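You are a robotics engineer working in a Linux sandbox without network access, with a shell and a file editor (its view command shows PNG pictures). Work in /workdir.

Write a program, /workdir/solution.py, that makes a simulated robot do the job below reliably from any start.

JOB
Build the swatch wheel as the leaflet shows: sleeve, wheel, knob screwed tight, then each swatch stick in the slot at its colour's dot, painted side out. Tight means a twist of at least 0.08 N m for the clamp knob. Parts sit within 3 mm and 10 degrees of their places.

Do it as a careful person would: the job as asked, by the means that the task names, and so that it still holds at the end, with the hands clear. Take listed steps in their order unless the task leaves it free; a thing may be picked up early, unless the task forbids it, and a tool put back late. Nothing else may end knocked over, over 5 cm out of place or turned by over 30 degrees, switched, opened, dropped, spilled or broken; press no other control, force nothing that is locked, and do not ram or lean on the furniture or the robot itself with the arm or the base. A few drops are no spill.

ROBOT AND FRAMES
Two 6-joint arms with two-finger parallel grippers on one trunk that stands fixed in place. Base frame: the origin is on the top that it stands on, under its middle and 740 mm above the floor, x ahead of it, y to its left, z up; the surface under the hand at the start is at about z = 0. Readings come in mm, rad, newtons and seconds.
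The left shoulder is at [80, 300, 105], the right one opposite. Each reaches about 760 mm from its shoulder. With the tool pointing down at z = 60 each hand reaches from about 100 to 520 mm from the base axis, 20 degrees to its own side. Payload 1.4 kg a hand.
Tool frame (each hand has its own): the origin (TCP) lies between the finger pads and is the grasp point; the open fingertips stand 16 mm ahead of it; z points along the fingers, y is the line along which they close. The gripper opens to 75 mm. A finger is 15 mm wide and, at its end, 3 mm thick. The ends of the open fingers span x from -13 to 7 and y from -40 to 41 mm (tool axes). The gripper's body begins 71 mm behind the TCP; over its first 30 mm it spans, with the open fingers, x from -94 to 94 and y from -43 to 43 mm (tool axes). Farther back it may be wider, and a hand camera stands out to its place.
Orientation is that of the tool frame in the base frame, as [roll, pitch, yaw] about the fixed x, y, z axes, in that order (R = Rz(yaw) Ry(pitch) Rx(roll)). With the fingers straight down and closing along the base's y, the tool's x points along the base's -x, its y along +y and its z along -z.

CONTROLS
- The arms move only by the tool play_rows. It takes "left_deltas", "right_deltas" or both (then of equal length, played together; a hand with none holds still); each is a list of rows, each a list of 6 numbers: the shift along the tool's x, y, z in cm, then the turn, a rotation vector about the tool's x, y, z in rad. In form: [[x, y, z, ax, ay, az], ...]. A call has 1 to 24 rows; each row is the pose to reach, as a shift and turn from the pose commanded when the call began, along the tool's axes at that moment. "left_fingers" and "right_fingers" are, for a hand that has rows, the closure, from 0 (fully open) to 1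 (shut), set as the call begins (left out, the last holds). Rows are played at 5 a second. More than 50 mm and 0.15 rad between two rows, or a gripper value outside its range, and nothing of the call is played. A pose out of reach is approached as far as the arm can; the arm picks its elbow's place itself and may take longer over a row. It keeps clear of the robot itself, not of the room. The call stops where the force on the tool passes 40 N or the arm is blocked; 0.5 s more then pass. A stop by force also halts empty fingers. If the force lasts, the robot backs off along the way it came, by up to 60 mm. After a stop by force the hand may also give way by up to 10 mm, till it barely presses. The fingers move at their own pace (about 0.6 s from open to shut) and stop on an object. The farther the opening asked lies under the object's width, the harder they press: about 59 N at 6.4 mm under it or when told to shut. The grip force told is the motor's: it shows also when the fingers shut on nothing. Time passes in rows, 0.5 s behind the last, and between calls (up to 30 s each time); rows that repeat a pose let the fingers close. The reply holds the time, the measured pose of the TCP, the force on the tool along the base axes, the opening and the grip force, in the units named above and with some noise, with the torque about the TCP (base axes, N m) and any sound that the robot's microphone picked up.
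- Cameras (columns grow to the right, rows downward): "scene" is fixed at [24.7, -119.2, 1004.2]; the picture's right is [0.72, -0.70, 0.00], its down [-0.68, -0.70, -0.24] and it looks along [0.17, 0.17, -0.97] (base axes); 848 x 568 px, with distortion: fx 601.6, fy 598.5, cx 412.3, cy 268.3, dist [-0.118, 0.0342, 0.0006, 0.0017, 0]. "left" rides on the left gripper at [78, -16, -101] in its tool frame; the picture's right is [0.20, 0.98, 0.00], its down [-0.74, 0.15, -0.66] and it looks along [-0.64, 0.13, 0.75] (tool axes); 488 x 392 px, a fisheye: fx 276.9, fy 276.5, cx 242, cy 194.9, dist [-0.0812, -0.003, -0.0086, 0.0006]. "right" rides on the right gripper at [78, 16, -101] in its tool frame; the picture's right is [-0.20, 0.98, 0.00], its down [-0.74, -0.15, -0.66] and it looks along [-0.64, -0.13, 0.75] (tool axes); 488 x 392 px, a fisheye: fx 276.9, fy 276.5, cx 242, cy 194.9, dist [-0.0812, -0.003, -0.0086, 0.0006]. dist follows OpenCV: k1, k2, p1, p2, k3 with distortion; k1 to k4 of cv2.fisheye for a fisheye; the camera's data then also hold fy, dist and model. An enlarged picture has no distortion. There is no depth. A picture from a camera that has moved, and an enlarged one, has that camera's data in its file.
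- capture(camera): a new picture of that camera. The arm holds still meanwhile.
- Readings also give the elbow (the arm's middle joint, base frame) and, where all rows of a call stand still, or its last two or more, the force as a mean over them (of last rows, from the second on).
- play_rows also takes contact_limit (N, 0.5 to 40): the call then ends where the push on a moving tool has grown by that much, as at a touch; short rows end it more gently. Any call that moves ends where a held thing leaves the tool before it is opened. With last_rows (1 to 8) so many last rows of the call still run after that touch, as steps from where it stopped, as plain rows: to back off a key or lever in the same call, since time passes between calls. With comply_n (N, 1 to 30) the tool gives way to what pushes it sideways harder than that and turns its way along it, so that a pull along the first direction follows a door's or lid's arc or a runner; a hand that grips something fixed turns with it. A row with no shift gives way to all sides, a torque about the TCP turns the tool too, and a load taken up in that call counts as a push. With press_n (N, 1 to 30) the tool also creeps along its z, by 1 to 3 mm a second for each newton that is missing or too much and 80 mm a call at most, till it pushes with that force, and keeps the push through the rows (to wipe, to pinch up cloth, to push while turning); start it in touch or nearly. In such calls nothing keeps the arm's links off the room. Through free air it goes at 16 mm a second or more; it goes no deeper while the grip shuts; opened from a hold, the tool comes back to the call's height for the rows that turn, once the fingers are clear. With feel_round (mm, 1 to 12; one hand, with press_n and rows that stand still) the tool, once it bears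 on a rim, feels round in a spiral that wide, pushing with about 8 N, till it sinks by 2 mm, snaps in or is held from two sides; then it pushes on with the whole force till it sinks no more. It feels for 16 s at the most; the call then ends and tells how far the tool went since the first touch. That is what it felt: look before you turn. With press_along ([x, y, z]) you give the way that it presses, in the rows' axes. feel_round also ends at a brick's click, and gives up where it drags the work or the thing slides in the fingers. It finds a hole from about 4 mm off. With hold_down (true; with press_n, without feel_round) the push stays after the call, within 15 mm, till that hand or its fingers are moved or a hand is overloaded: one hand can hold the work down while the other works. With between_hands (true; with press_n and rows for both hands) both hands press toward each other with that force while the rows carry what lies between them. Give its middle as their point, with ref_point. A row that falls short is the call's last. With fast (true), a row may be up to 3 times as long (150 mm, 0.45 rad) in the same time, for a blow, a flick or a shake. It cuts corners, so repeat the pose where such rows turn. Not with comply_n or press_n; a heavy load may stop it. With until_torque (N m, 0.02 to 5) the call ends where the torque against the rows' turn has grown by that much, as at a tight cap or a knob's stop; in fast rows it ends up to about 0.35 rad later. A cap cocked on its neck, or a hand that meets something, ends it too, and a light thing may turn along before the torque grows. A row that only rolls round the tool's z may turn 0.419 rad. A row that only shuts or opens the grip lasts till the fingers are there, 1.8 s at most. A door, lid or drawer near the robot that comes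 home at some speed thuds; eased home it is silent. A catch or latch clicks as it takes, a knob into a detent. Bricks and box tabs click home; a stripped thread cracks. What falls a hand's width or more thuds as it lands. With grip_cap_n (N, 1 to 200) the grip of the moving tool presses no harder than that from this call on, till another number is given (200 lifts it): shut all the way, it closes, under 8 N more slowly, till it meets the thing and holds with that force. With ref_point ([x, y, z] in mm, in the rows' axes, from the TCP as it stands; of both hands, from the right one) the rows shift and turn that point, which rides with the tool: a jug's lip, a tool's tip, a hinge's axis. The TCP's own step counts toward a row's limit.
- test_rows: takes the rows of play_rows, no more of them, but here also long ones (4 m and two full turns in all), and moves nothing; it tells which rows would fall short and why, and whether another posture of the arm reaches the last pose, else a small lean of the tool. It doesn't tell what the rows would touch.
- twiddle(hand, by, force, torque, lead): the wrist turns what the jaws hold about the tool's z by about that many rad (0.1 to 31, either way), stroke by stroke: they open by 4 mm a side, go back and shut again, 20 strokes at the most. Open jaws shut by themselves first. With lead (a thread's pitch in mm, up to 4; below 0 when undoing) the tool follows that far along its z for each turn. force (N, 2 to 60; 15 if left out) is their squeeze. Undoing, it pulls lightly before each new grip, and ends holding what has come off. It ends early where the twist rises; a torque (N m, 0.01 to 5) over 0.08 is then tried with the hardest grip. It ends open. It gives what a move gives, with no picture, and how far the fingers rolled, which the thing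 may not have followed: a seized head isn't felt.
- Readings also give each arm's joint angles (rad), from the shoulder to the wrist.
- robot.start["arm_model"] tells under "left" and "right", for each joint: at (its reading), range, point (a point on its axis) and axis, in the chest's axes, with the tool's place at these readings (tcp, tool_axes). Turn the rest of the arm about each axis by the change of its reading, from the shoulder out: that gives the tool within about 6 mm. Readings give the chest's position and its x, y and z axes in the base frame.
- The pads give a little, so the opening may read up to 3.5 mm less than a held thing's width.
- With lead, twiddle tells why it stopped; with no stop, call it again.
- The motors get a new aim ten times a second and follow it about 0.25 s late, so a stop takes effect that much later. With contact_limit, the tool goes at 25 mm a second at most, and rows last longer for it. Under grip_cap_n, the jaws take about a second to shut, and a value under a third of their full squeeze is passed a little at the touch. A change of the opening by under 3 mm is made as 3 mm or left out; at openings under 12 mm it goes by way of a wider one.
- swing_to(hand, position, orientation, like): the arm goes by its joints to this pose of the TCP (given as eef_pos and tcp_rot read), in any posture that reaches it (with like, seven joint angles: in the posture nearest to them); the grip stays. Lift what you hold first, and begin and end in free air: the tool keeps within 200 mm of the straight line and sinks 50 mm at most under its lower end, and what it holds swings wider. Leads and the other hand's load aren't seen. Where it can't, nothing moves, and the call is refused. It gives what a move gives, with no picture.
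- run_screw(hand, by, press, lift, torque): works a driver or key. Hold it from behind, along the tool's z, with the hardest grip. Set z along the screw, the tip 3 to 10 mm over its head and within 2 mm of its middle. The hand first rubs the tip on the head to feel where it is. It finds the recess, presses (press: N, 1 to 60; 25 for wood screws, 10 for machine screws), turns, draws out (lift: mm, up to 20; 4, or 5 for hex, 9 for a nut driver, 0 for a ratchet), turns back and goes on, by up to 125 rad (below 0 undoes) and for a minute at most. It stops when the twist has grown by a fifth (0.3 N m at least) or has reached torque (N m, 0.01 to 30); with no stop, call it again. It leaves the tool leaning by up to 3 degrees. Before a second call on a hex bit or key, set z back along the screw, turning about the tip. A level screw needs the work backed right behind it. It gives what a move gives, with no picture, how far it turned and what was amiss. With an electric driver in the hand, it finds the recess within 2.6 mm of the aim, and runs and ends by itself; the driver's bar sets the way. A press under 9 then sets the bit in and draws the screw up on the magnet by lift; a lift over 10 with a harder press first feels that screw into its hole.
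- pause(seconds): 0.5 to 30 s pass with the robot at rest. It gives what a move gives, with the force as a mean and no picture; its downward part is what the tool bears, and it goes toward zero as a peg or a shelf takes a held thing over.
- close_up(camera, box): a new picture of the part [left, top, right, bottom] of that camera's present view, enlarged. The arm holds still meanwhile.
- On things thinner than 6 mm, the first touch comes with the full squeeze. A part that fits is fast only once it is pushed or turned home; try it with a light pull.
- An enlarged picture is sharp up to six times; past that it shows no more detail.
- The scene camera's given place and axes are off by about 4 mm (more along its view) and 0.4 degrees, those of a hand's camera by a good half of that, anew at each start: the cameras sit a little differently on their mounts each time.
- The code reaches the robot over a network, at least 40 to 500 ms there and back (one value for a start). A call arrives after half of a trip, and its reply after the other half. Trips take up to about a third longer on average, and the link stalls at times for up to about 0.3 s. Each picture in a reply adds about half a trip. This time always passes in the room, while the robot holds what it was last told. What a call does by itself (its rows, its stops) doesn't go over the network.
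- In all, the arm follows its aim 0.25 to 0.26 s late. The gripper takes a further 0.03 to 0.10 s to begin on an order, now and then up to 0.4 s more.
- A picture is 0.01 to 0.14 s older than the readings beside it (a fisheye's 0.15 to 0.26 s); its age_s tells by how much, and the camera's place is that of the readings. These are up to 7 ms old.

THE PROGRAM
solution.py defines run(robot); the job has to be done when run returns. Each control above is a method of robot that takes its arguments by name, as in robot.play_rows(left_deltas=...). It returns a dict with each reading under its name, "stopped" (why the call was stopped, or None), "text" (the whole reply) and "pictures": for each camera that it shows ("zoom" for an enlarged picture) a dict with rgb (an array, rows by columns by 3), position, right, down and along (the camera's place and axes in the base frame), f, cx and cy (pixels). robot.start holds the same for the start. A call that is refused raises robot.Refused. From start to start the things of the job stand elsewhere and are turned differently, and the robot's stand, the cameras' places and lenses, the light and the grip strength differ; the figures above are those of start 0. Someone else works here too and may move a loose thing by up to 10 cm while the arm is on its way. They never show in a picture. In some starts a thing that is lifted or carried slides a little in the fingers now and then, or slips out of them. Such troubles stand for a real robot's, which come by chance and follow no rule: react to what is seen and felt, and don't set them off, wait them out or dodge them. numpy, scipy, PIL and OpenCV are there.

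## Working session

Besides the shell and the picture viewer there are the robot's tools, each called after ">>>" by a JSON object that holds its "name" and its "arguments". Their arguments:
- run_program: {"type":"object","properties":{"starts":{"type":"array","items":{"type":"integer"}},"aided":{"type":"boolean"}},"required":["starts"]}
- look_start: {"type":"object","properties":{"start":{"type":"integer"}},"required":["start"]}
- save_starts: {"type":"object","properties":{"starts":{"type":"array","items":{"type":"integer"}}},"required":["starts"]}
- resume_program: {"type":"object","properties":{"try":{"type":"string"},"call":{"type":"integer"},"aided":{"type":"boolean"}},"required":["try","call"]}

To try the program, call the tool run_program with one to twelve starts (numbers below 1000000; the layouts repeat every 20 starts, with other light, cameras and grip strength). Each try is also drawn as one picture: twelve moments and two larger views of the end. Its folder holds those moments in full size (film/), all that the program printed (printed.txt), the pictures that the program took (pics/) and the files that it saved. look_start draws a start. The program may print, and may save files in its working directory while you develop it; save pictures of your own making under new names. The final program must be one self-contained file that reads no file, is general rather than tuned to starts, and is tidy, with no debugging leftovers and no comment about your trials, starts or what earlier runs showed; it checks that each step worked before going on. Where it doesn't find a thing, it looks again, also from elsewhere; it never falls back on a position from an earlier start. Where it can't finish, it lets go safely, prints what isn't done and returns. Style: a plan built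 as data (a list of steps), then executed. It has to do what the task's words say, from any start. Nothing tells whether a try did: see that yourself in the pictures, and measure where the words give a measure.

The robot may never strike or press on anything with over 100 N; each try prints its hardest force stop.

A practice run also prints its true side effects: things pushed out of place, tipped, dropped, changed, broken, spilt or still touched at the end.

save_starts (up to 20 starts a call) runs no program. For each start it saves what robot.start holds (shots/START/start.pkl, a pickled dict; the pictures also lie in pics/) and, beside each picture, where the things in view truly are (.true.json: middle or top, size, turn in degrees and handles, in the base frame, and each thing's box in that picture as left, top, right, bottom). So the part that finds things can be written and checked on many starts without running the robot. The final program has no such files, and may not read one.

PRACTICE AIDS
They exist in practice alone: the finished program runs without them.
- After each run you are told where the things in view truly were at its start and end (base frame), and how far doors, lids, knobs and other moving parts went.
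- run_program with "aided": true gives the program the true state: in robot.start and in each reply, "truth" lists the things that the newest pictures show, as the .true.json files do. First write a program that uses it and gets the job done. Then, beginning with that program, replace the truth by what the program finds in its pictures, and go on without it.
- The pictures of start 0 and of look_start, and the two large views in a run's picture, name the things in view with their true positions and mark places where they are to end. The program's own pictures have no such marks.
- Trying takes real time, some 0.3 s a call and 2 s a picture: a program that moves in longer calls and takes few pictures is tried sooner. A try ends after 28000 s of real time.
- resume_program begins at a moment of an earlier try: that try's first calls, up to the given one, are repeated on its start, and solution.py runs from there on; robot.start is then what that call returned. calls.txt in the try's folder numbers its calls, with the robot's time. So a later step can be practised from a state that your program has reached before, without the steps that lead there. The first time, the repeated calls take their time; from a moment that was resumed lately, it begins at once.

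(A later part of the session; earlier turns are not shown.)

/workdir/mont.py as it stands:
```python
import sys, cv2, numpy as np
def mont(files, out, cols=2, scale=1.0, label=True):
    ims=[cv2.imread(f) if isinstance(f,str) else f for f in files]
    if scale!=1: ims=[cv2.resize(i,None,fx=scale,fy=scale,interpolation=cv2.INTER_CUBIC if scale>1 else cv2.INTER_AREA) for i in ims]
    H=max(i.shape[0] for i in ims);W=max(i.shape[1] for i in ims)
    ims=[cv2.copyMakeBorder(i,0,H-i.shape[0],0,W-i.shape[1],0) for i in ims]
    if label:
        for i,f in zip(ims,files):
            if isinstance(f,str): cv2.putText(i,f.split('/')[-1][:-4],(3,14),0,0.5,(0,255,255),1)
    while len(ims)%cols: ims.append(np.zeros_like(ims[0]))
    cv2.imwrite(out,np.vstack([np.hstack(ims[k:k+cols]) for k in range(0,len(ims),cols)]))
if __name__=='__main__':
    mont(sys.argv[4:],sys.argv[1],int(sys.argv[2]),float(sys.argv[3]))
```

>>> {"name": "run_program", "arguments": {"starts": [25,27,30,32,36,37], "aided": true}}

```text
start 25: the program ran to its end; ended at 1226 s after 775 calls; force stops 0; side effects: none; picture: runs/018_start25/film.png
truly, at the start (base frame, mm): spacer sleeve middle [387.0, -165.0, 33.0], turned -94.0 degrees; slotted wheel middle [357.0, 208.0, 25.0], turned -20.0 degrees; red swatch stick middle [227.0, 152.0, 45.0], turned -90.0 degrees; orange swatch stick middle [227.0, -160.0, 45.0], turned -90.0 degrees; yellow swatch stick middle [227.0, 288.0, 45.0], turned -90.0 degrees; green swatch stick middle [227.0, -228.0, 45.0], turned -90.0 degrees; teal swatch stick middle [227.0, 220.0, 45.0], turned -90.0 degrees; purple swatch stick middle [227.0, -262.0, 45.0], turned -90.0 degrees; pink swatch stick middle [227.0, 322.0, 45.0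], turned -90.0 degrees; brown swatch stick middle [227.0, -194.0, 45.0], turned -90.0 degrees; black swatch stick middle [227.0, 254.0, 45.0], turned -90.0 degrees; white swatch stick middle [227.0, -126.0, 45.0], turned -90.0 degrees; grey swatch stick middle [227.0, 186.0, 45.0], turned -90.0 degrees; clamp knob middle [322.0, -215.0, 17.0], turned -174.0 degrees; swatch wheel leaflet middle [600.0, 96.0, 133.0], turned -92.0 degrees; green parts board middle [330.0, 30.0, 10.0], turned -90.0 degrees
truly, at the end (base frame, mm): spacer sleeve middle [295.0, 30.0, 47.0], turned -103.0 degrees; slotted wheel middle [295.0, 30.0, 89.0], turned -89.0 degrees; red swatch stick middle [231.0, 29.0, 112.0], turned -90.0 degrees; orange swatch stick middle [243.0, -2.0, 112.0], turned -57.0 degrees; yellow swatch stick middle [265.0, -24.0, 112.0], turned -29.0 degrees; green swatch stick middle [296.0, -32.0, 112.0], turned -1.0 degrees; teal swatch stick middle [326.0, -21.0, 112.0], turned 31.0 degrees; blue swatch stick middle [347.0, 1.0, 112.0], turned 61.0 degrees; purple swatch stick middle [355.0, 31.0, 112.0], turned 91.0 degrees; pink swatch stick middle [346.0, 61.0, 112.0], turned 121.0 degrees; brown swatch stick middle [324.0, 82.0, 112.0], turned 152.0 degrees; black swatch stick middle [294.0, 95.0, 112.0], turned -179.0 degrees; white swatch stick middle [261.0, 86.0, 112.0], turned -149.0 degrees; grey swatch stick middle [238.0, 61.0, 112.0], turned -119.0 degrees; clamp knob middle [295.0, 30.0, 114.0], turned -136.0 degrees; swatch wheel foot middle [295.0, 30.0, 63.0], turned -90.0 degrees
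fit blue: the blue does not go in
fit blue: the blue does not go in
The swatch wheel is built.

start 27: the program ran to its end; ended at 1023 s after 624 calls; force stops 0; side effects: none; picture: runs/018_start27/film.png
truly, at the start (base frame, mm): spacer sleeve middle [425.0, -112.0, 33.0], turned 130.0 degrees; slotted wheel middle [365.0, 235.0, 25.0], turned -70.0 degrees; orange swatch stick middle [227.0, -160.0, 45.0], turned -90.0 degrees; yellow swatch stick middle [227.0, 288.0, 45.0], turned -90.0 degrees; green swatch stick middle [227.0, -228.0, 45.0], turned -90.0 degrees; blue swatch stick middle [227.0, -92.0, 45.0], turned -90.0 degrees; purple swatch stick middle [227.0, -262.0, 45.0], turned -90.0 degrees; pink swatch stick middle [227.0, 322.0, 45.0], turned -90.0 degrees; brown swatch stick middle [227.0, -194.0, 45.0], turned -90.0 degrees; black swatch stick middle [227.0, 254.0, 45.0], turned -90.0 degrees; white swatch stick middle [227.0, -126.0, 45.0], turned -90.0 degrees; clamp knob middle [360.0, -205.0, 17.0], turned -90.0 degrees; green parts board middle [330.0, 30.0, 10.0], turned -90.0 degrees; swatch wheel foot middle [295.0, 30.0, 63.0], turned -90.0 degrees; swatch wheel leaflet middle [585.0, 44.0, 133.0], turned -88.0 degrees
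truly, at the end (base frame, mm): spacer sleeve middle [295.0, 30.0, 47.0], turned 158.0 degrees; slotted wheel middle [296.0, 30.0, 89.0], turned -90.0 degrees; red swatch stick middle [232.0, 29.0, 112.0], turned -91.0 degrees; orange swatch stick middle [242.0, -1.0, 112.0], turned -57.0 degrees; yellow swatch stick middle [266.0, -22.0, 112.0], turned -30.0 degrees; green swatch stick middle [296.0, -29.0, 112.0], turned 0.0 degrees; teal swatch stick middle [326.0, -21.0, 112.0], turned 30.0 degrees; blue swatch stick middle [347.0, 1.0, 112.0], turned 60.0 degrees; purple swatch stick middle [355.0, 31.0, 112.0], turned 90.0 degrees; pink swatch stick middle [352.0, 63.0, 112.0], turned 120.0 degrees; brown swatch stick middle [325.0, 82.0, 112.0], turned 150.0 degrees; black swatch stick middle [295.0, 95.0, 112.0], turned -180.0 degrees; white swatch stick middle [266.0, 82.0, 112.0], turned -150.0 degrees; grey swatch stick middle [244.0, 60.0, 112.0], turned -120.0 degrees; clamp knob middle [295.0, 30.0, 114.0], turned -91.0 degrees; swatch wheel foot middle [295.0, 30.0, 63.0], turned -90.0 degrees
fit grey: there is no free way for the right arm
The swatch wheel is built.

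start 30: the program ran to its end; ended at 948 s after 568 calls; force stops 0; side effects: none; picture: runs/018_start30/film.png
truly, at the start (base frame, mm): spacer sleeve middle [342.0, -96.0, 33.0], turned 0.0 degrees; slotted wheel middle [365.0, 235.0, 25.0], turned -70.0 degrees; red swatch stick middle [227.0, 152.0, 45.0], turned -90.0 degrees; orange swatch stick middle [227.0, -160.0, 45.0], turned -90.0 degrees; yellow swatch stick middle [227.0, 288.0, 45.0], turned -90.0 degrees; green swatch stick middle [227.0, -228.0, 45.0], turned -90.0 degrees; teal swatch stick middle [227.0, 220.0, 45.0], turned -90.0 degrees; purple swatch stick middle [227.0, -262.0, 45.0], turned -90.0 degrees; pink swatch stick middle [227.0, 322.0, 45.0], turned -90.0 degrees; brown swatch stick middle [227.0, -194.0, 45.0], turned -90.0 degrees; black swatch stick middle [227.0, 254.0, 45.0], turned -90.0 degrees; grey swatch stick middle [227.0, 186.0, 45.0], turned -90.0 degrees; clamp knob middle [360.0, -205.0, 17.0], turned -90.0 degrees; green parts board middle [330.0, 30.0, 10.0], turned -90.0 degrees; swatch wheel foot middle [295.0, 30.0, 63.0], turned -90.0 degrees; swatch wheel leaflet middle [605.0, 71.0, 133.0], turned -87.0 degrees
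truly, at the end (base frame, mm): spacer sleeve middle [295.0, 30.0, 47.0], turned -30.0 degrees; slotted wheel middle [295.0, 30.0, 89.0], turned -90.0 degrees; red swatch stick middle [231.0, 30.0, 112.0], turned -90.0 degrees; orange swatch stick middle [242.0, -1.0, 112.0], turned -58.0 degrees; yellow swatch stick middle [262.0, -26.0, 112.0], turned -30.0 degrees; green swatch stick middle [295.0, -30.0, 112.0], turned 0.0 degrees; teal swatch stick middle [325.0, -22.0, 112.0], turned 30.0 degrees; blue swatch stick middle [346.0, 0.0, 112.0], turned 60.0 degrees; purple swatch stick middle [360.0, 29.0, 112.0], turned 90.0 degrees; pink swatch stick middle [351.0, 62.0, 112.0], turned 120.0 degrees; brown swatch stick middle [325.0, 81.0, 112.0], turned 150.0 degrees; black swatch stick middle [295.0, 89.0, 112.0], turned 180.0 degrees; white swatch stick middle [265.0, 82.0, 112.0], turned -150.0 degrees; grey swatch stick middle [238.0, 62.0, 112.0], turned -120.0 degrees; clamp knob middle [295.0, 30.0, 114.0], turned -89.0 degrees; swatch wheel foot middle [295.0, 30.0, 63.0], turned -90.0 degrees
The swatch wheel is built.

start 32: the program ran to its end; ended at 1168 s after 815 calls; force stops 0; side effects: none; picture: runs/018_start32/film.png
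truly, at the start (base frame, mm): spacer sleeve middle [337.0, -147.0, 33.0], turned -51.0 degrees; slotted wheel middle [331.0, 244.0, 25.0], turned -102.0 degrees; red swatch stick middle [227.0, 152.0, 45.0], turned -90.0 degrees; orange swatch stick middle [227.0, -160.0, 45.0], turned -90.0 degrees; yellow swatch stick middle [227.0, 288.0, 45.0], turned -90.0 degrees; green swatch stick middle [227.0, -228.0, 45.0], turned -90.0 degrees; teal swatch stick middle [227.0, 220.0, 45.0], turned -90.0 degrees; blue swatch stick middle [227.0, -92.0, 45.0], turned -90.0 degrees; purple swatch stick middle [227.0, -262.0, 45.0], turned -90.0 degrees; pink swatch stick middle [227.0, 322.0, 45.0], turned -90.0 degrees; brown swatch stick middle [227.0, -194.0, 45.0], turned -90.0 degrees; black swatch stick middle [227.0, 254.0, 45.0], turned -90.0 degrees; white swatch stick middle [227.0, -126.0, 45.0], turned -90.0 degrees; grey swatch stick middle [227.0, 186.0, 45.0], turned -90.0 degrees; clamp knob middle [360.0, -205.0, 17.0], turned -90.0 degrees; swatch wheel leaflet middle [589.0, 105.0, 133.0], turned -92.0 degrees
truly, at the end (base frame, mm): spacer sleeve middle [295.0, 30.0, 47.0], turned -81.0 degrees; slotted wheel middle [295.0, 30.0, 89.0], turned -90.0 degrees; red swatch stick middle [232.0, 30.0, 112.0], turned -92.0 degrees; orange swatch stick middle [241.0, -1.0, 112.0], turned -57.0 degrees; yellow swatch stick middle [266.0, -22.0, 112.0], turned -30.0 degrees; green swatch stick middle [295.0, -30.0, 112.0], turned 0.0 degrees; teal swatch stick middle [325.0, -22.0, 112.0], turned 30.0 degrees; blue swatch stick middle [352.0, -3.0, 112.0], turned 60.0 degrees; purple swatch stick middle [360.0, 30.0, 112.0], turned 90.0 degrees; pink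 swatch stick middle [352.0, 63.0, 112.0], turned 120.0 degrees; brown swatch stick middle [325.0, 82.0, 112.0], turned 151.0 degrees; black swatch stick middle [295.0, 95.0, 112.0], turned 180.0 degrees; white swatch stick middle [263.0, 86.0, 112.0], turned -150.0 degrees; grey swatch stick middle [239.0, 63.0, 112.0], turned -120.0 degrees; clamp knob middle [295.0, 30.0, 114.0], turned -90.0 degrees; swatch wheel foot middle [295.0, 30.0, 63.0], turned -90.0 degrees
fit blue: the blue does not go in
fit blue: the blue does not go in
fit teal: the teal does not go in
fit teal: the teal does not go in
fit teal: the teal sticks
The swatch wheel is built.

start 36: the program ran to its end; ended at 926 s after 605 calls; force stops 0; side effects: none; picture: runs/018_start36/film.png
truly, at the start (base frame, mm): spacer sleeve middle [393.0, -158.0, 33.0], turned 159.0 degrees; slotted wheel middle [325.0, 246.0, 25.0], turned 178.0 degrees; red swatch stick middle [227.0, 152.0, 45.0], turned -90.0 degrees; orange swatch stick middle [227.0, -160.0, 45.0], turned -90.0 degrees; yellow swatch stick middle [227.0, 288.0, 45.0], turned -90.0 degrees; green swatch stick middle [227.0, -228.0, 45.0], turned -90.0 degrees; teal swatch stick middle [227.0, 220.0, 45.0], turned -90.0 degrees; purple swatch stick middle [227.0, -262.0, 45.0], turned -90.0 degrees; pink swatch stick middle [227.0, 322.0, 45.0], turned -90.0 degrees; brown swatch stick middle [227.0, -194.0, 45.0], turned -90.0 degrees; black swatch stick middle [227.0, 254.0, 45.0], turned -90.0 degrees; white swatch stick middle [227.0, -126.0, 45.0], turned -90.0 degrees; grey swatch stick middle [227.0, 186.0, 45.0], turned -90.0 degrees; clamp knob middle [360.0, -205.0, 17.0], turned -90.0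 degrees; swatch wheel leaflet middle [576.0, -70.0, 133.0], turned -90.0 degrees; green parts board middle [330.0, 30.0, 10.0], turned -90.0 degrees
truly, at the end (base frame, mm): spacer sleeve middle [294.0, 31.0, 47.0], turned 158.0 degrees; slotted wheel middle [295.0, 30.0, 89.0], turned -92.0 degrees; red swatch stick middle [233.0, 32.0, 112.0], turned -93.0 degrees; orange swatch stick middle [242.0, 2.0, 112.0], turned -61.0 degrees; yellow swatch stick middle [262.0, -23.0, 112.0], turned -33.0 degrees; green swatch stick middle [294.0, -29.0, 112.0], turned -2.0 degrees; teal swatch stick middle [324.0, -22.0, 112.0], turned 28.0 degrees; blue swatch stick middle [346.0, -1.0, 112.0], turned 58.0 degrees; purple swatch stick middle [355.0, 28.0, 112.0], turned 88.0 degrees; pink swatch stick middle [352.0, 61.0, 112.0], turned 118.0 degrees; brown swatch stick middle [326.0, 81.0, 112.0], turned 148.0 degrees; black swatch stick middle [296.0, 90.0, 112.0], turned 178.0 degrees; white swatch stick middle [267.0, 82.0, 112.0], turned -152.0 degrees; grey swatch stick middle [240.0, 64.0, 112.0], turned -122.0 degrees; clamp knob middle [295.0, 30.0, 114.0], turned -60.0 degrees; swatch wheel foot middle [295.0, 30.0, 63.0], turned -90.0 degrees
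The swatch wheel is built.

start 37: the program ran to its end; ended at 979 s after 626 calls; force stops 0; side effects: none; picture: runs/018_start37/film.png
truly, at the start (base frame, mm): spacer sleeve middle [440.0, -106.0, 33.0], turned -155.0 degrees; slotted wheel middle [354.0, 218.0, 25.0], turned -147.0 degrees; red swatch stick middle [227.0, 152.0, 45.0], turned -90.0 degrees; orange swatch stick middle [227.0, -160.0, 45.0], turned -90.0 degrees; yellow swatch stick middle [227.0, 288.0, 45.0], turned -90.0 degrees; green swatch stick middle [227.0, -228.0, 45.0], turned -90.0 degrees; teal swatch stick middle [227.0, 220.0, 45.0], turned -90.0 degrees; blue swatch stick middle [227.0, -92.0, 45.0], turned -90.0 degrees; purple swatch stick middle [227.0, -262.0, 45.0], turned -90.0 degrees; pink swatch stick middle [227.0, 322.0, 45.0], turned -90.0 degrees; brown swatch stick middle [227.0, -194.0, 45.0], turned -90.0 degrees; black swatch stick middle [227.0, 254.0, 45.0], turned -90.0 degrees; white swatch stick middle [227.0, -126.0, 45.0], turned -90.0 degrees; grey swatch stick middle [227.0, 186.0, 45.0], turned -90.0 degrees; clamp knob middle [381.0, -223.0, 17.0], turned -50.0 degrees; green parts board middle [330.0, 30.0, 10.0], turned -90.0 degrees
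truly, at the end (base frame, mm): spacer sleeve middle [294.0, 30.0, 47.0], turned -110.0 degrees; slotted wheel middle [295.0, 30.0, 89.0], turned -91.0 degrees; red swatch stick middle [235.0, 31.0, 112.0], turned -91.0 degrees; orange swatch stick middle [238.0, -1.0, 112.0], turned -61.0 degrees; yellow swatch stick middle [264.0, -21.0, 112.0], turned -31.0 degrees; green swatch stick middle [294.0, -30.0, 112.0], turned -1.0 degrees; teal swatch stick middle [324.0, -22.0, 112.0], turned 29.0 degrees; blue swatch stick middle [346.0, -1.0, 112.0], turned 59.0 degrees; purple swatch stick middle [354.0, 29.0, 112.0], turned 89.0 degrees; pink swatch stick middle [347.0, 59.0, 112.0], turned 119.0 degrees; brown swatch stick middle [325.0, 81.0, 112.0], turned 149.0 degrees; black swatch stick middle [296.0, 95.0, 112.0], turned 179.0 degrees; white swatch stick middle [263.0, 87.0, 112.0], turned -151.0 degrees; grey swatch stick middle [239.0, 64.0, 112.0], turned -121.0 degrees; clamp knob middle [295.0, 30.0, 114.0], turned -19.0 degrees; swatch wheel foot middle [295.0, 30.0, 63.0], turned -90.0 degrees
The swatch wheel is built.
```

```bash
cd /workdir && cp -r src bak/src_018 && for s in 25 27 30 32 36 37; do f=runs/018_start$s/log.txt; echo "--- $s: $(grep -c BLOCKED $f) blocked: $(grep BLOCKED $f | awk '{print $3"/"$4}' | uniq -c | tr -s ' \n' ' ') | centre $(grep -c CENTRE $f) nowatch $(grep -c NOWATCH $f) unseen $(grep -c UNSEEN $f) $(grep INSPECTED $f)"; grep "released pink" $f | tail -1 | awk '{print "  knob after tightening:", $(NF-2),$(NF-1),$NF}'; grep TRUTH $f | grep -o "knob:[^ ]*"; grep SETBACK $f | grep -v "torque grew" | cut -c1-110 | head -8; done
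```

```text
--- 25: 20 blocked:  3 knob/2 17 blue/2  | centre 2 nowatch 0 unseen 0 774 INSPECTED, unseen: []
  knob after tightening: T[295, 30, 114]/-136/0
knob:[295,30,114]/-136/0
324 SETBACK the blue does not go in
391 SETBACK the blue does not go in
--- 27: 3 blocked:  3 brown/2  | centre 1 nowatch 0 unseen 0 623 INSPECTED, unseen: []
  knob after tightening: T[295, 30, 114]/-91/0
knob:[295,30,114]/-91/0
359 SETBACK there is no free way for the right arm
--- 30: 0 blocked:  | centre 2 nowatch 0 unseen 0 567 INSPECTED, unseen: []
  knob after tightening: T[295, 30, 114]/-89/0
knob:[295,30,114]/-89/0
--- 32: 26 blocked:  12 blue/2 14 teal/2  | centre 1 nowatch 0 unseen 0 814 INSPECTED, unseen: []
  knob after tightening: T[295, 30, 114]/-90/0
knob:[295,30,114]/-90/0
308 SETBACK the blue does not go in
370 SETBACK the blue does not go in
479 SETBACK the teal does not go in
540 SETBACK the teal does not go in
570 SETBACK the teal sticks
--- 36: 0 blocked:  | centre 7 nowatch 0 unseen 0 604 INSPECTED, unseen: []
  knob after tightening: T[295, 30, 114]/-60/0
knob:[295,30,114]/-60/0
--- 37: 1 blocked:  1 blue/2  | centre 1 nowatch 0 unseen 0 625 INSPECTED, unseen: []
  knob after tightening: T[295, 30, 114]/-19/0
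knob:[295,30,114]/-19/0
```

```bash
cd /workdir && sed -n '/===== fit blue/,/===== fit teal/p' runs/018_start25/log.txt | grep -v -E "ok (rack|foot)" | cut -c1-175 | head -75
```

```text
259 ===== fit blue
259 PLAN grip blue left open 22 q [-65.0 16.0 87.0 45.0 14.0 19.0] tilt 32 0.4s
260 r play_ 16 [267.4 -352.5 234.9 -179.8 25.0 165.8] w 22.3 F [1.9 -0.6 2.7] 
261 l play_ 8 [229.0 -80.8 105.7 -179.7 31.4 92.6] w 22.0 F [-1.4 2.3 -0.7] 
262 l PIC [160, 23, 320, 183]
262    FAIL blue n112 s0.27 x1 [-0.2 -0.1 0.2 0.8 3.1 1.8]
263 l play_ 7 [226.6 -86.8 73.9 -179.9 31.9 91.2] w 22.0 F [0.4 0.1 0.3] 
264 l PIC [156, 44, 332, 220]
264    FAIL blue n106 s0.37 x3 [-0.0 0.0 -0.0 -0.3 2.4 5.2]
265 l play_ 2 [226.5 -87.0 73.5 -179.8 31.8 91.1] w 22.0 F [-0.9 1.6 -0.7] 
266 l play_ 2 [226.4 -87.0 73.4 -179.7 31.9 91.1] w 22.0 F [-0.8 1.5 -0.2] 
267 l play_ 4 [226.0 -87.2 73.4 -179.6 31.9 91.1] w 2.2 F [-1.4 1.1 -0.3] T [-0.05, 0.04, 0.0] G 53.5 
268 l play_ 4 [226.1 -87.4 86.5 -179.4 31.4 91.2] w 2.2 F [-1.2 2.0 -2.3] 
269 l play_ 3 [226.3 -88.4 105.8 -179.4 31.6 91.2] w 2.2 F [0.4 -2.2 -1.7] 
269 PLAN seat wheel SPARE [293.8 -26.7 76.6 0.1 -0.2 -88.3] q [-62.0 18.0 67.0 76.0 -27.0 -61.0] 0.5s
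270 l play_ 16 [286.3 -29.2 164.0 179.7 31.0 -179.6] w 2.2 F [1.0 -3.3 1.8] off [2.0 -7.2 23.8 -1.0 0.5 -1.1] 
271 r play_ 15 [406.9 -156.8 181.5 179.6 41.1 -91.2] w 74.9 F [-3.1 -0.2 -1.6] 
272 l PIC [219, 0, 454, 235]
272    ok wheel n291 s0.96 x0 [-0.5 0.1 -0.1 -0.1 0.0 -0.0]
272    ok blue n125 s0.81 x8 [-1.0 1.8 -1.7 2.6 0.4 4.0]
273 r PIC [274, 56, 414, 195]
273    ok wheel n292 s0.92 x1 [-0.2 0.3 0.4 0.2 0.1 0.0]
273    ok blue n110 s0.83 x10 [1.4 -1.4 0.6 -2.2 -0.4 -0.0]
274 l play_ 2 [291.5 -26.8 154.5 -179.1 31.6 178.4] w 2.2 F [1.3 -2.2 -0.3] off [0.2 -0.9 13.1 0.0 -0.4 0.2] 
275 l PIC [217, 0, 465, 248]
275    ok wheel n277 s0.97 x2 [0.3 0.5 0.5 -0.0 -0.0 0.1]
275    ok blue n123 s0.81 x1 [0.0 0.1 -0.1 0.1 -0.1 0.5]
276 r PIC [275, 52, 414, 192]
276    ok wheel n286 s0.93 x1 [-0.2 0.2 -0.3 0.0 -0.1 0.0]
276    ok blue n108 s0.78 x5 [-0.8 -0.9 -0.1 -0.6 -0.1 0.3]
277 l play_ 2 [291.1 -26.8 154.9 -179.1 31.7 178.8] w 2.2 F [0.0 -0.7 -0.9] off [0.2 -1.3 13.7 -0.1 -0.5 1.2] 
278 l play_ 2 [292.5 -27.7 157.5 -179.2 32.3 177.0] w 2.2 F [0.9 -1.6 -0.5] off [1.0 0.7 16.2 0.5 -0.4 -0.4] 
279 l play_ 2 [292.5 -27.9 157.5 -179.1 32.2 177.3] w 2.2 F [-0.1 0.6 -0.5] off [1.3 0.7 16.3 0.5 -0.5 -0.2] 
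280 l play_ 2 [292.5 -27.9 157.5 -179.1 32.2 177.3] w 2.2 F [0.4 -1.5 0.5] off [1.3 0.7 16.3 0.5 -0.5 -0.2] 
281 l play_ 2 [292.0 -26.8 154.1 -179.5 32.0 177.1] w 2.2 F [-0.3 -0.8 -1.2] off [-0.2 0.0 12.9 0.3 -0.2 -0.2] 
282 l play_ 4 [292.5 -27.6 146.9 179.5 31.5 176.6] w 2.2 F [-1.6 2.4 1.2] off [-0.5 -0.1 5.6 -0.2 0.8 -0.2] 
283 l play_ 2 [292.8 -26.1 146.9 -179.3 32.1 177.5] w 2.2 F [-0.1 -0.5 4.6] off [-0.7 0.9 5.7 0.3 -0.4 0.1] 
283 BLOCKED blue 2
284 l play_ 4 [292.6 -25.9 159.7 -179.3 32.0 177.5] w 2.2 F [-2.3 4.1 -2.4] off [-0.9 0.6 18.5 0.3 -0.3 0.1] 
285 l play_ 2 [292.8 -26.3 159.5 -179.2 32.0 177.6] w 2.2 F [0.8 -2.6 0.6] off [-0.4 0.9 18.2 0.3 -0.4 0.1] 
286 l play_ 2 [293.0 -26.8 157.3 -179.4 31.9 177.5] w 2.2 F [-0.1 2.1 -1.0] off [-0.2 0.8 16.1 0.1 -0.2 0.1] 
287 l PIC [217, 0, 466, 248]
287    ok wheel n278 s0.97 x1 [0.3 0.3 -0.4 0.2 0.1 -0.9]
287    ok blue n124 s0.82 x1 [-0.1 0.9 0.4 0.8 -0.0 0.4]
288 r PIC [275, 54, 414, 194]
288    ok wheel n293 s0.92 x3 [0.5 0.5 -0.2 -0.1 -0.1 -0.0]
288    ok blue n108 s0.89 x3 [0.3 -1.0 0.0 -1.1 -0.0 0.1]
289 l play_ 2 [291.2 -28.1 155.5 -179.5 31.2 176.7] w 2.2 F [-1.6 2.0 -1.6] off [0.9 -1.1 14.8 -0.8 -0.1 0.5] 
290 l play_ 2 [292.1 -27.6 155.7 -179.7 31.5 176.7] w 2.2 F [0.9 -1.1 0.4] off [0.3 0.2 15.0 -0.5 0.0 0.5] 
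291 l play_ 5 [292.8 -28.6 147.3 179.0 30.8 176.0] w 2.2 F [-1.1 1.4 3.1] off [-0.0 0.1 6.6 -1.1 1.2 0.5] 
292 l play_ 3 [291.7 -26.9 147.8 -179.0 32.5 176.8] w 2.2 F [0.5 -2.6 4.4] off [0.3 0.9 7.1 0.5 -0.7 0.3] 
292 BLOCKED blue 2
293 l play_ 2 [291.6 -26.5 155.8 -179.3 32.4 176.6] w 2.2 F [-1.9 2.3 -1.7] off [-0.3 0.7 15.1 0.4 -0.4 0.3] 
294 l play_ 2 [291.1 -27.8 156.0 -178.6 32.2 177.5] w 2.2 F [-0.4 0.6 -1.0] off [1.5 -0.1 15.3 0.1 -1.0 0.7] 
295 l PIC [220, 0, 468, 248]
295    ok wheel n279 s0.97 x0 [0.1 0.8 0.2 0.0 0.0 0.2]
295    ok blue n122 s0.78 x1 [-0.1 0.6 0.4 0.5 0.0 0.3]
296 r PIC [275, 53, 415, 193]
296    ok wheel n288 s0.92 x2 [0.2 0.7 -0.2 -0.1 -0.1 0.1]
296    ok blue n108 s0.79 x4 [0.8 -0.7 -0.2 -0.6 -0.0 -0.0]
297 l play_ 2 [291.4 -27.7 156.2 -179.3 32.5 176.7] w 2.2 F [0.8 -0.3 -0.1] off [1.0 0.3 15.7 0.3 -0.5 0.3] 
298 l play_ 5 [292.1 -28.7 147.3 179.4 31.7 176.0] w 2.2 F [-1.5 2.4 2.9] off [0.6 0.2 6.8 -0.3 0.7 0.3] 
299 l play_ 3 [292.1 -26.6 147.2 -179.0 32.6 176.9] w 2.2 F [0.1 -2.1 3.7] off [0.1 1.2 6.7 0.4 -0.7 0.3] 
299 BLOCKED blue 2
300 l play_ 4 [291.3 -24.9 158.3 -179.4 32.4 176.7] w 2.2 F [-1.0 1.1 -0.4] off [-2.0 0.2 17.8 0.3 -0.4 0.3] 
301 l play_ 2 [291.8 -25.8 157.1 -179.2 32.5 176.9] w 2.2 F [-0.2 -1.3 1.1] off [-0.8 0.7 16.6 0.3 -0.5 0.4] 
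302 l PIC [216, 0, 466, 249]
302    ok wheel n279 s0.97 x0 [-0.0 0.3 -0.2 0.2 0.1 0.0]
302    ok blue n122 s0.80 x0 [-0.1 -0.2 0.5 -0.2 0.1 0.0]
303 r PIC [275, 53, 415, 193]
303    ok wheel n294 s0.92 x1 [-0.0 0.7 -0.3 -0.1 -0.1 0.0]
303    ok blue n106 s0.86 x1 [0.2 -0.3 -0.3 0.0 0.1 0.0]
304 l play_ 2 [291.3 -25.9 155.4 -179.5 32.3 176.7] w 2.2 F [0.8 0.9 -0.5] off [-1.3 -0.1 15.2 -0.0 -0.3 0.4] 
305 l play_ 2 [291.3 -26.1 155.4 -179.4 32.3 176.9] w 2.2 F [0.5 -1.5 1.9] off [-1.1 -0.1 15.2 -0.0 -0.4 0.6] 
306 l play_ 5 [292.5 -28.2 146.6 179.2 31.5 176.4] w 2.2 F [-1.7 4.2 0.6] off [-0.3 0.2 6.4 -0.8 0.9 0.8] 
```

```bash
cd /workdir && for s in 25 32 27 37; do echo "--- $s"; grep -B1 -E "BLOCKED|PLAN seat|released (blue|teal)|sticks" runs/018_start$s/log.txt | grep -E "off|PLAN seat.*SPARE|released (blue|teal)|sticks" | awk -v s=$s '{n=$1+0; if ((s==25 && n>259 && n<470)||(s==32&&n>240&&n<600)||(s==27&&n>380&&n<500)||(s==37&&n>250&&n<320)) print}' | sed -E 's/play_ [0-9]+ //; s/w 2.[0-9] //' | cut -c1-150 | awk 'NR<=3 || NR%3==0 || /PLAN|released|sticks/'; done
```

```text
--- 25
269 PLAN seat wheel SPARE [293.8 -26.7 76.6 0.1 -0.2 -88.3] q [-62.0 18.0 67.0 76.0 -27.0 -61.0] 0.5s
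283 l [292.8 -26.1 146.9 -179.3 32.1 177.5] F [-0.1 -0.5 4.6] off [-0.7 0.9 5.7 0.3 -0.4 0.1] 
292 l [291.7 -26.9 147.8 -179.0 32.5 176.8] F [0.5 -2.6 4.4] off [0.3 0.9 7.1 0.5 -0.7 0.3] 
314 l [290.4 -26.7 146.9 -179.3 32.8 175.3] F [0.0 -3.3 4.9] off [-0.4 0.8 6.5 0.5 -0.5 0.2] 
327 PLAN seat wheel SPARE [290.0 -27.6 76.6 0.3 -0.2 -91.3] q [-62.0 15.0 71.0 71.0 -24.0 -52.0] 0.4s
343 l [287.0 -27.1 147.4 -179.7 32.6 171.9] F [1.3 -0.5 2.5] off [-0.3 0.6 6.3 0.7 -0.2 0.0] 
371 l [288.6 -27.7 147.0 -179.9 32.7 172.7] F [-0.1 -0.5 5.0] off [0.0 1.5 6.4 0.5 -0.2 -0.2] 
394 PLAN seat wheel SPARE [289.8 -27.5 76.5 0.2 -0.0 -91.2] q [-62.0 15.0 71.0 71.0 -25.0 -53.0] 0.4s
429 l [288.8 -27.1 147.0 -179.3 32.8 174.3] F [-1.1 -0.3 3.3] off [-0.1 1.0 6.5 0.5 -0.6 0.2] 
464 released blue [-0.5 0.3 0.3 0.4 1.9 0.5] wheelspin -2.6 T[291, -33, 112]/-7/2 T[295, 30, 89]/-95/0 T[295, 30, 114]/-136/0
--- 32
246 PLAN seat rack SPARE [230.5 -263.5 10.0 -0.1 0.0 -0.2] q [7.0 -22.0 120.0 84.0 7.0 90.0] 0.4s
257 r [230.3 -262.5 85.3 178.1 6.3 89.9] F [-1.2 -1.3 14.3] off [1.5 0.3 10.5 0.3 -1.1 -0.0] 
266 r [229.3 -261.8 84.8 178.4 6.6 90.5] F [-0.7 -1.6 13.5] off [0.1 0.7 9.6 0.2 -0.6 0.3] 
296 r [229.3 -260.9 85.0 177.9 6.0 90.4] F [-1.3 -0.6 15.6] off [0.7 1.9 10.1 0.3 -0.9 0.2] 
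311 PLAN seat rack SPARE [230.1 -263.7 10.2 -0.2 0.0 -0.2] q [6.0 -23.0 120.0 83.0 6.0 88.0] 0.7s
342 r [229.3 -263.5 84.6 178.5 5.4 90.7] F [1.0 -0.2 12.6] off [0.4 0.2 9.7 0.1 -0.5 0.1] 
369 r [228.9 -262.8 84.9 178.4 6.1 90.6] F [-0.2 -0.6 13.4] off [-0.1 -0.1 9.7 0.1 -0.4 0.1] 
373 PLAN seat rack SPARE [230.0 -263.7 10.3 -0.2 0.0 -0.2] q [6.0 -23.0 121.0 83.0 6.0 88.0] 0.4s
391 released blue [0.0 -0.0 -0.2 0.3 0.6 2.3] wheelspin -0.3 T[227, -262, 45]/91/0 T[295, 30, 89]/-90/0 T[295, 30, 114]/-90/0
419 released blue [-0.1 0.1 0.2 -0.7 1.3 -0.8] wheelspin -0.7 T[350, -1, 112]/58/1 T[295, 30, 89]/-90/0 T[295, 30, 114]/-90/0
428 PLAN seat wheel SPARE [300.1 -33.4 76.5 -0.1 -0.2 -89.9] q [-59.0 22.0 62.0 82.0 -23.0 -51.0] 0.4s
455 l [295.4 -31.1 146.9 -177.7 33.1 175.9] F [0.9 -1.8 3.7] off [-0.1 0.3 6.9 0.6 -0.7 0.0] 
478 l [295.7 -30.4 146.9 -177.2 33.8 176.6] F [0.1 -2.9 5.2] off [-0.4 0.5 7.1 0.6 -0.6 -0.2] 
482 PLAN seat wheel SPARE [300.9 -33.1 76.4 0.2 -0.2 -89.4] q [-60.0 16.0 71.0 72.0 -24.0 -46.0] 0.4s
502 l [296.0 -30.6 146.5 -177.2 33.9 176.6] F [0.5 -3.5 5.7] off [-0.1 0.5 7.0 0.6 -0.7 0.1] 
529 l [295.4 -30.3 146.4 -177.2 34.1 174.9] F [1.7 -0.6 4.5] off [-0.3 1.0 6.9 0.6 -0.5 -0.1] 
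568 l [325.8 -24.3 145.7 -177.6 32.6 -154.2] F [-0.8 -3.4 6.1] off [-1.1 -1.1 6.0 0.4 -0.2 -0.5] 
570 SETBACK the teal sticks
--- 27
440 PLAN seat rack SPARE [239.8 -99.1 9.9 -0.1 0.1 -0.9] q [55.0 10.0 93.0 80.0 -0.0 -38.0] 0.4s
479 l [341.4 75.8 150.3 177.5 22.4 150.2] F [1.4 -1.4 4.4] off [-0.1 -1.5 9.9 -1.3 -0.0 -0.0] 
490 l [343.8 74.5 150.6 177.7 22.6 149.0] F [1.4 -2.3 5.7] off [-0.2 -2.4 9.9 -1.3 0.3 0.2] 
--- 37
277 PLAN seat wheel SPARE [277.0 -35.9 76.2 0.0 0.1 -89.3] q [-63.0 19.0 66.0 76.0 -28.0 -60.0] 0.4s
293 released blue [0.9 0.5 0.4 -0.3 -2.8 7.3] wheelspin 1.1 T[296, -30, 112]/0/4 T[295, 30, 89]/-89/0 T[295, 30, 114]/-19/0
313 r [329.9 -6.6 146.6 179.2 33.5 -124.1] F [-0.2 1.9 3.9] off [0.0 0.8 6.9 1.2 0.1 0.0] 
```

```bash
cd /workdir && python3 mont.py tmp/m.png 3 0.6 runs/018_start25/v{264,287,288}.jpg $(ls runs/018_start32/v2[6-9]*.jpg | sed -n 5,6p) $(ls runs/018_start32/v4[3-6]*.jpg | sed -n 3p)
```

```text
(no output)
```

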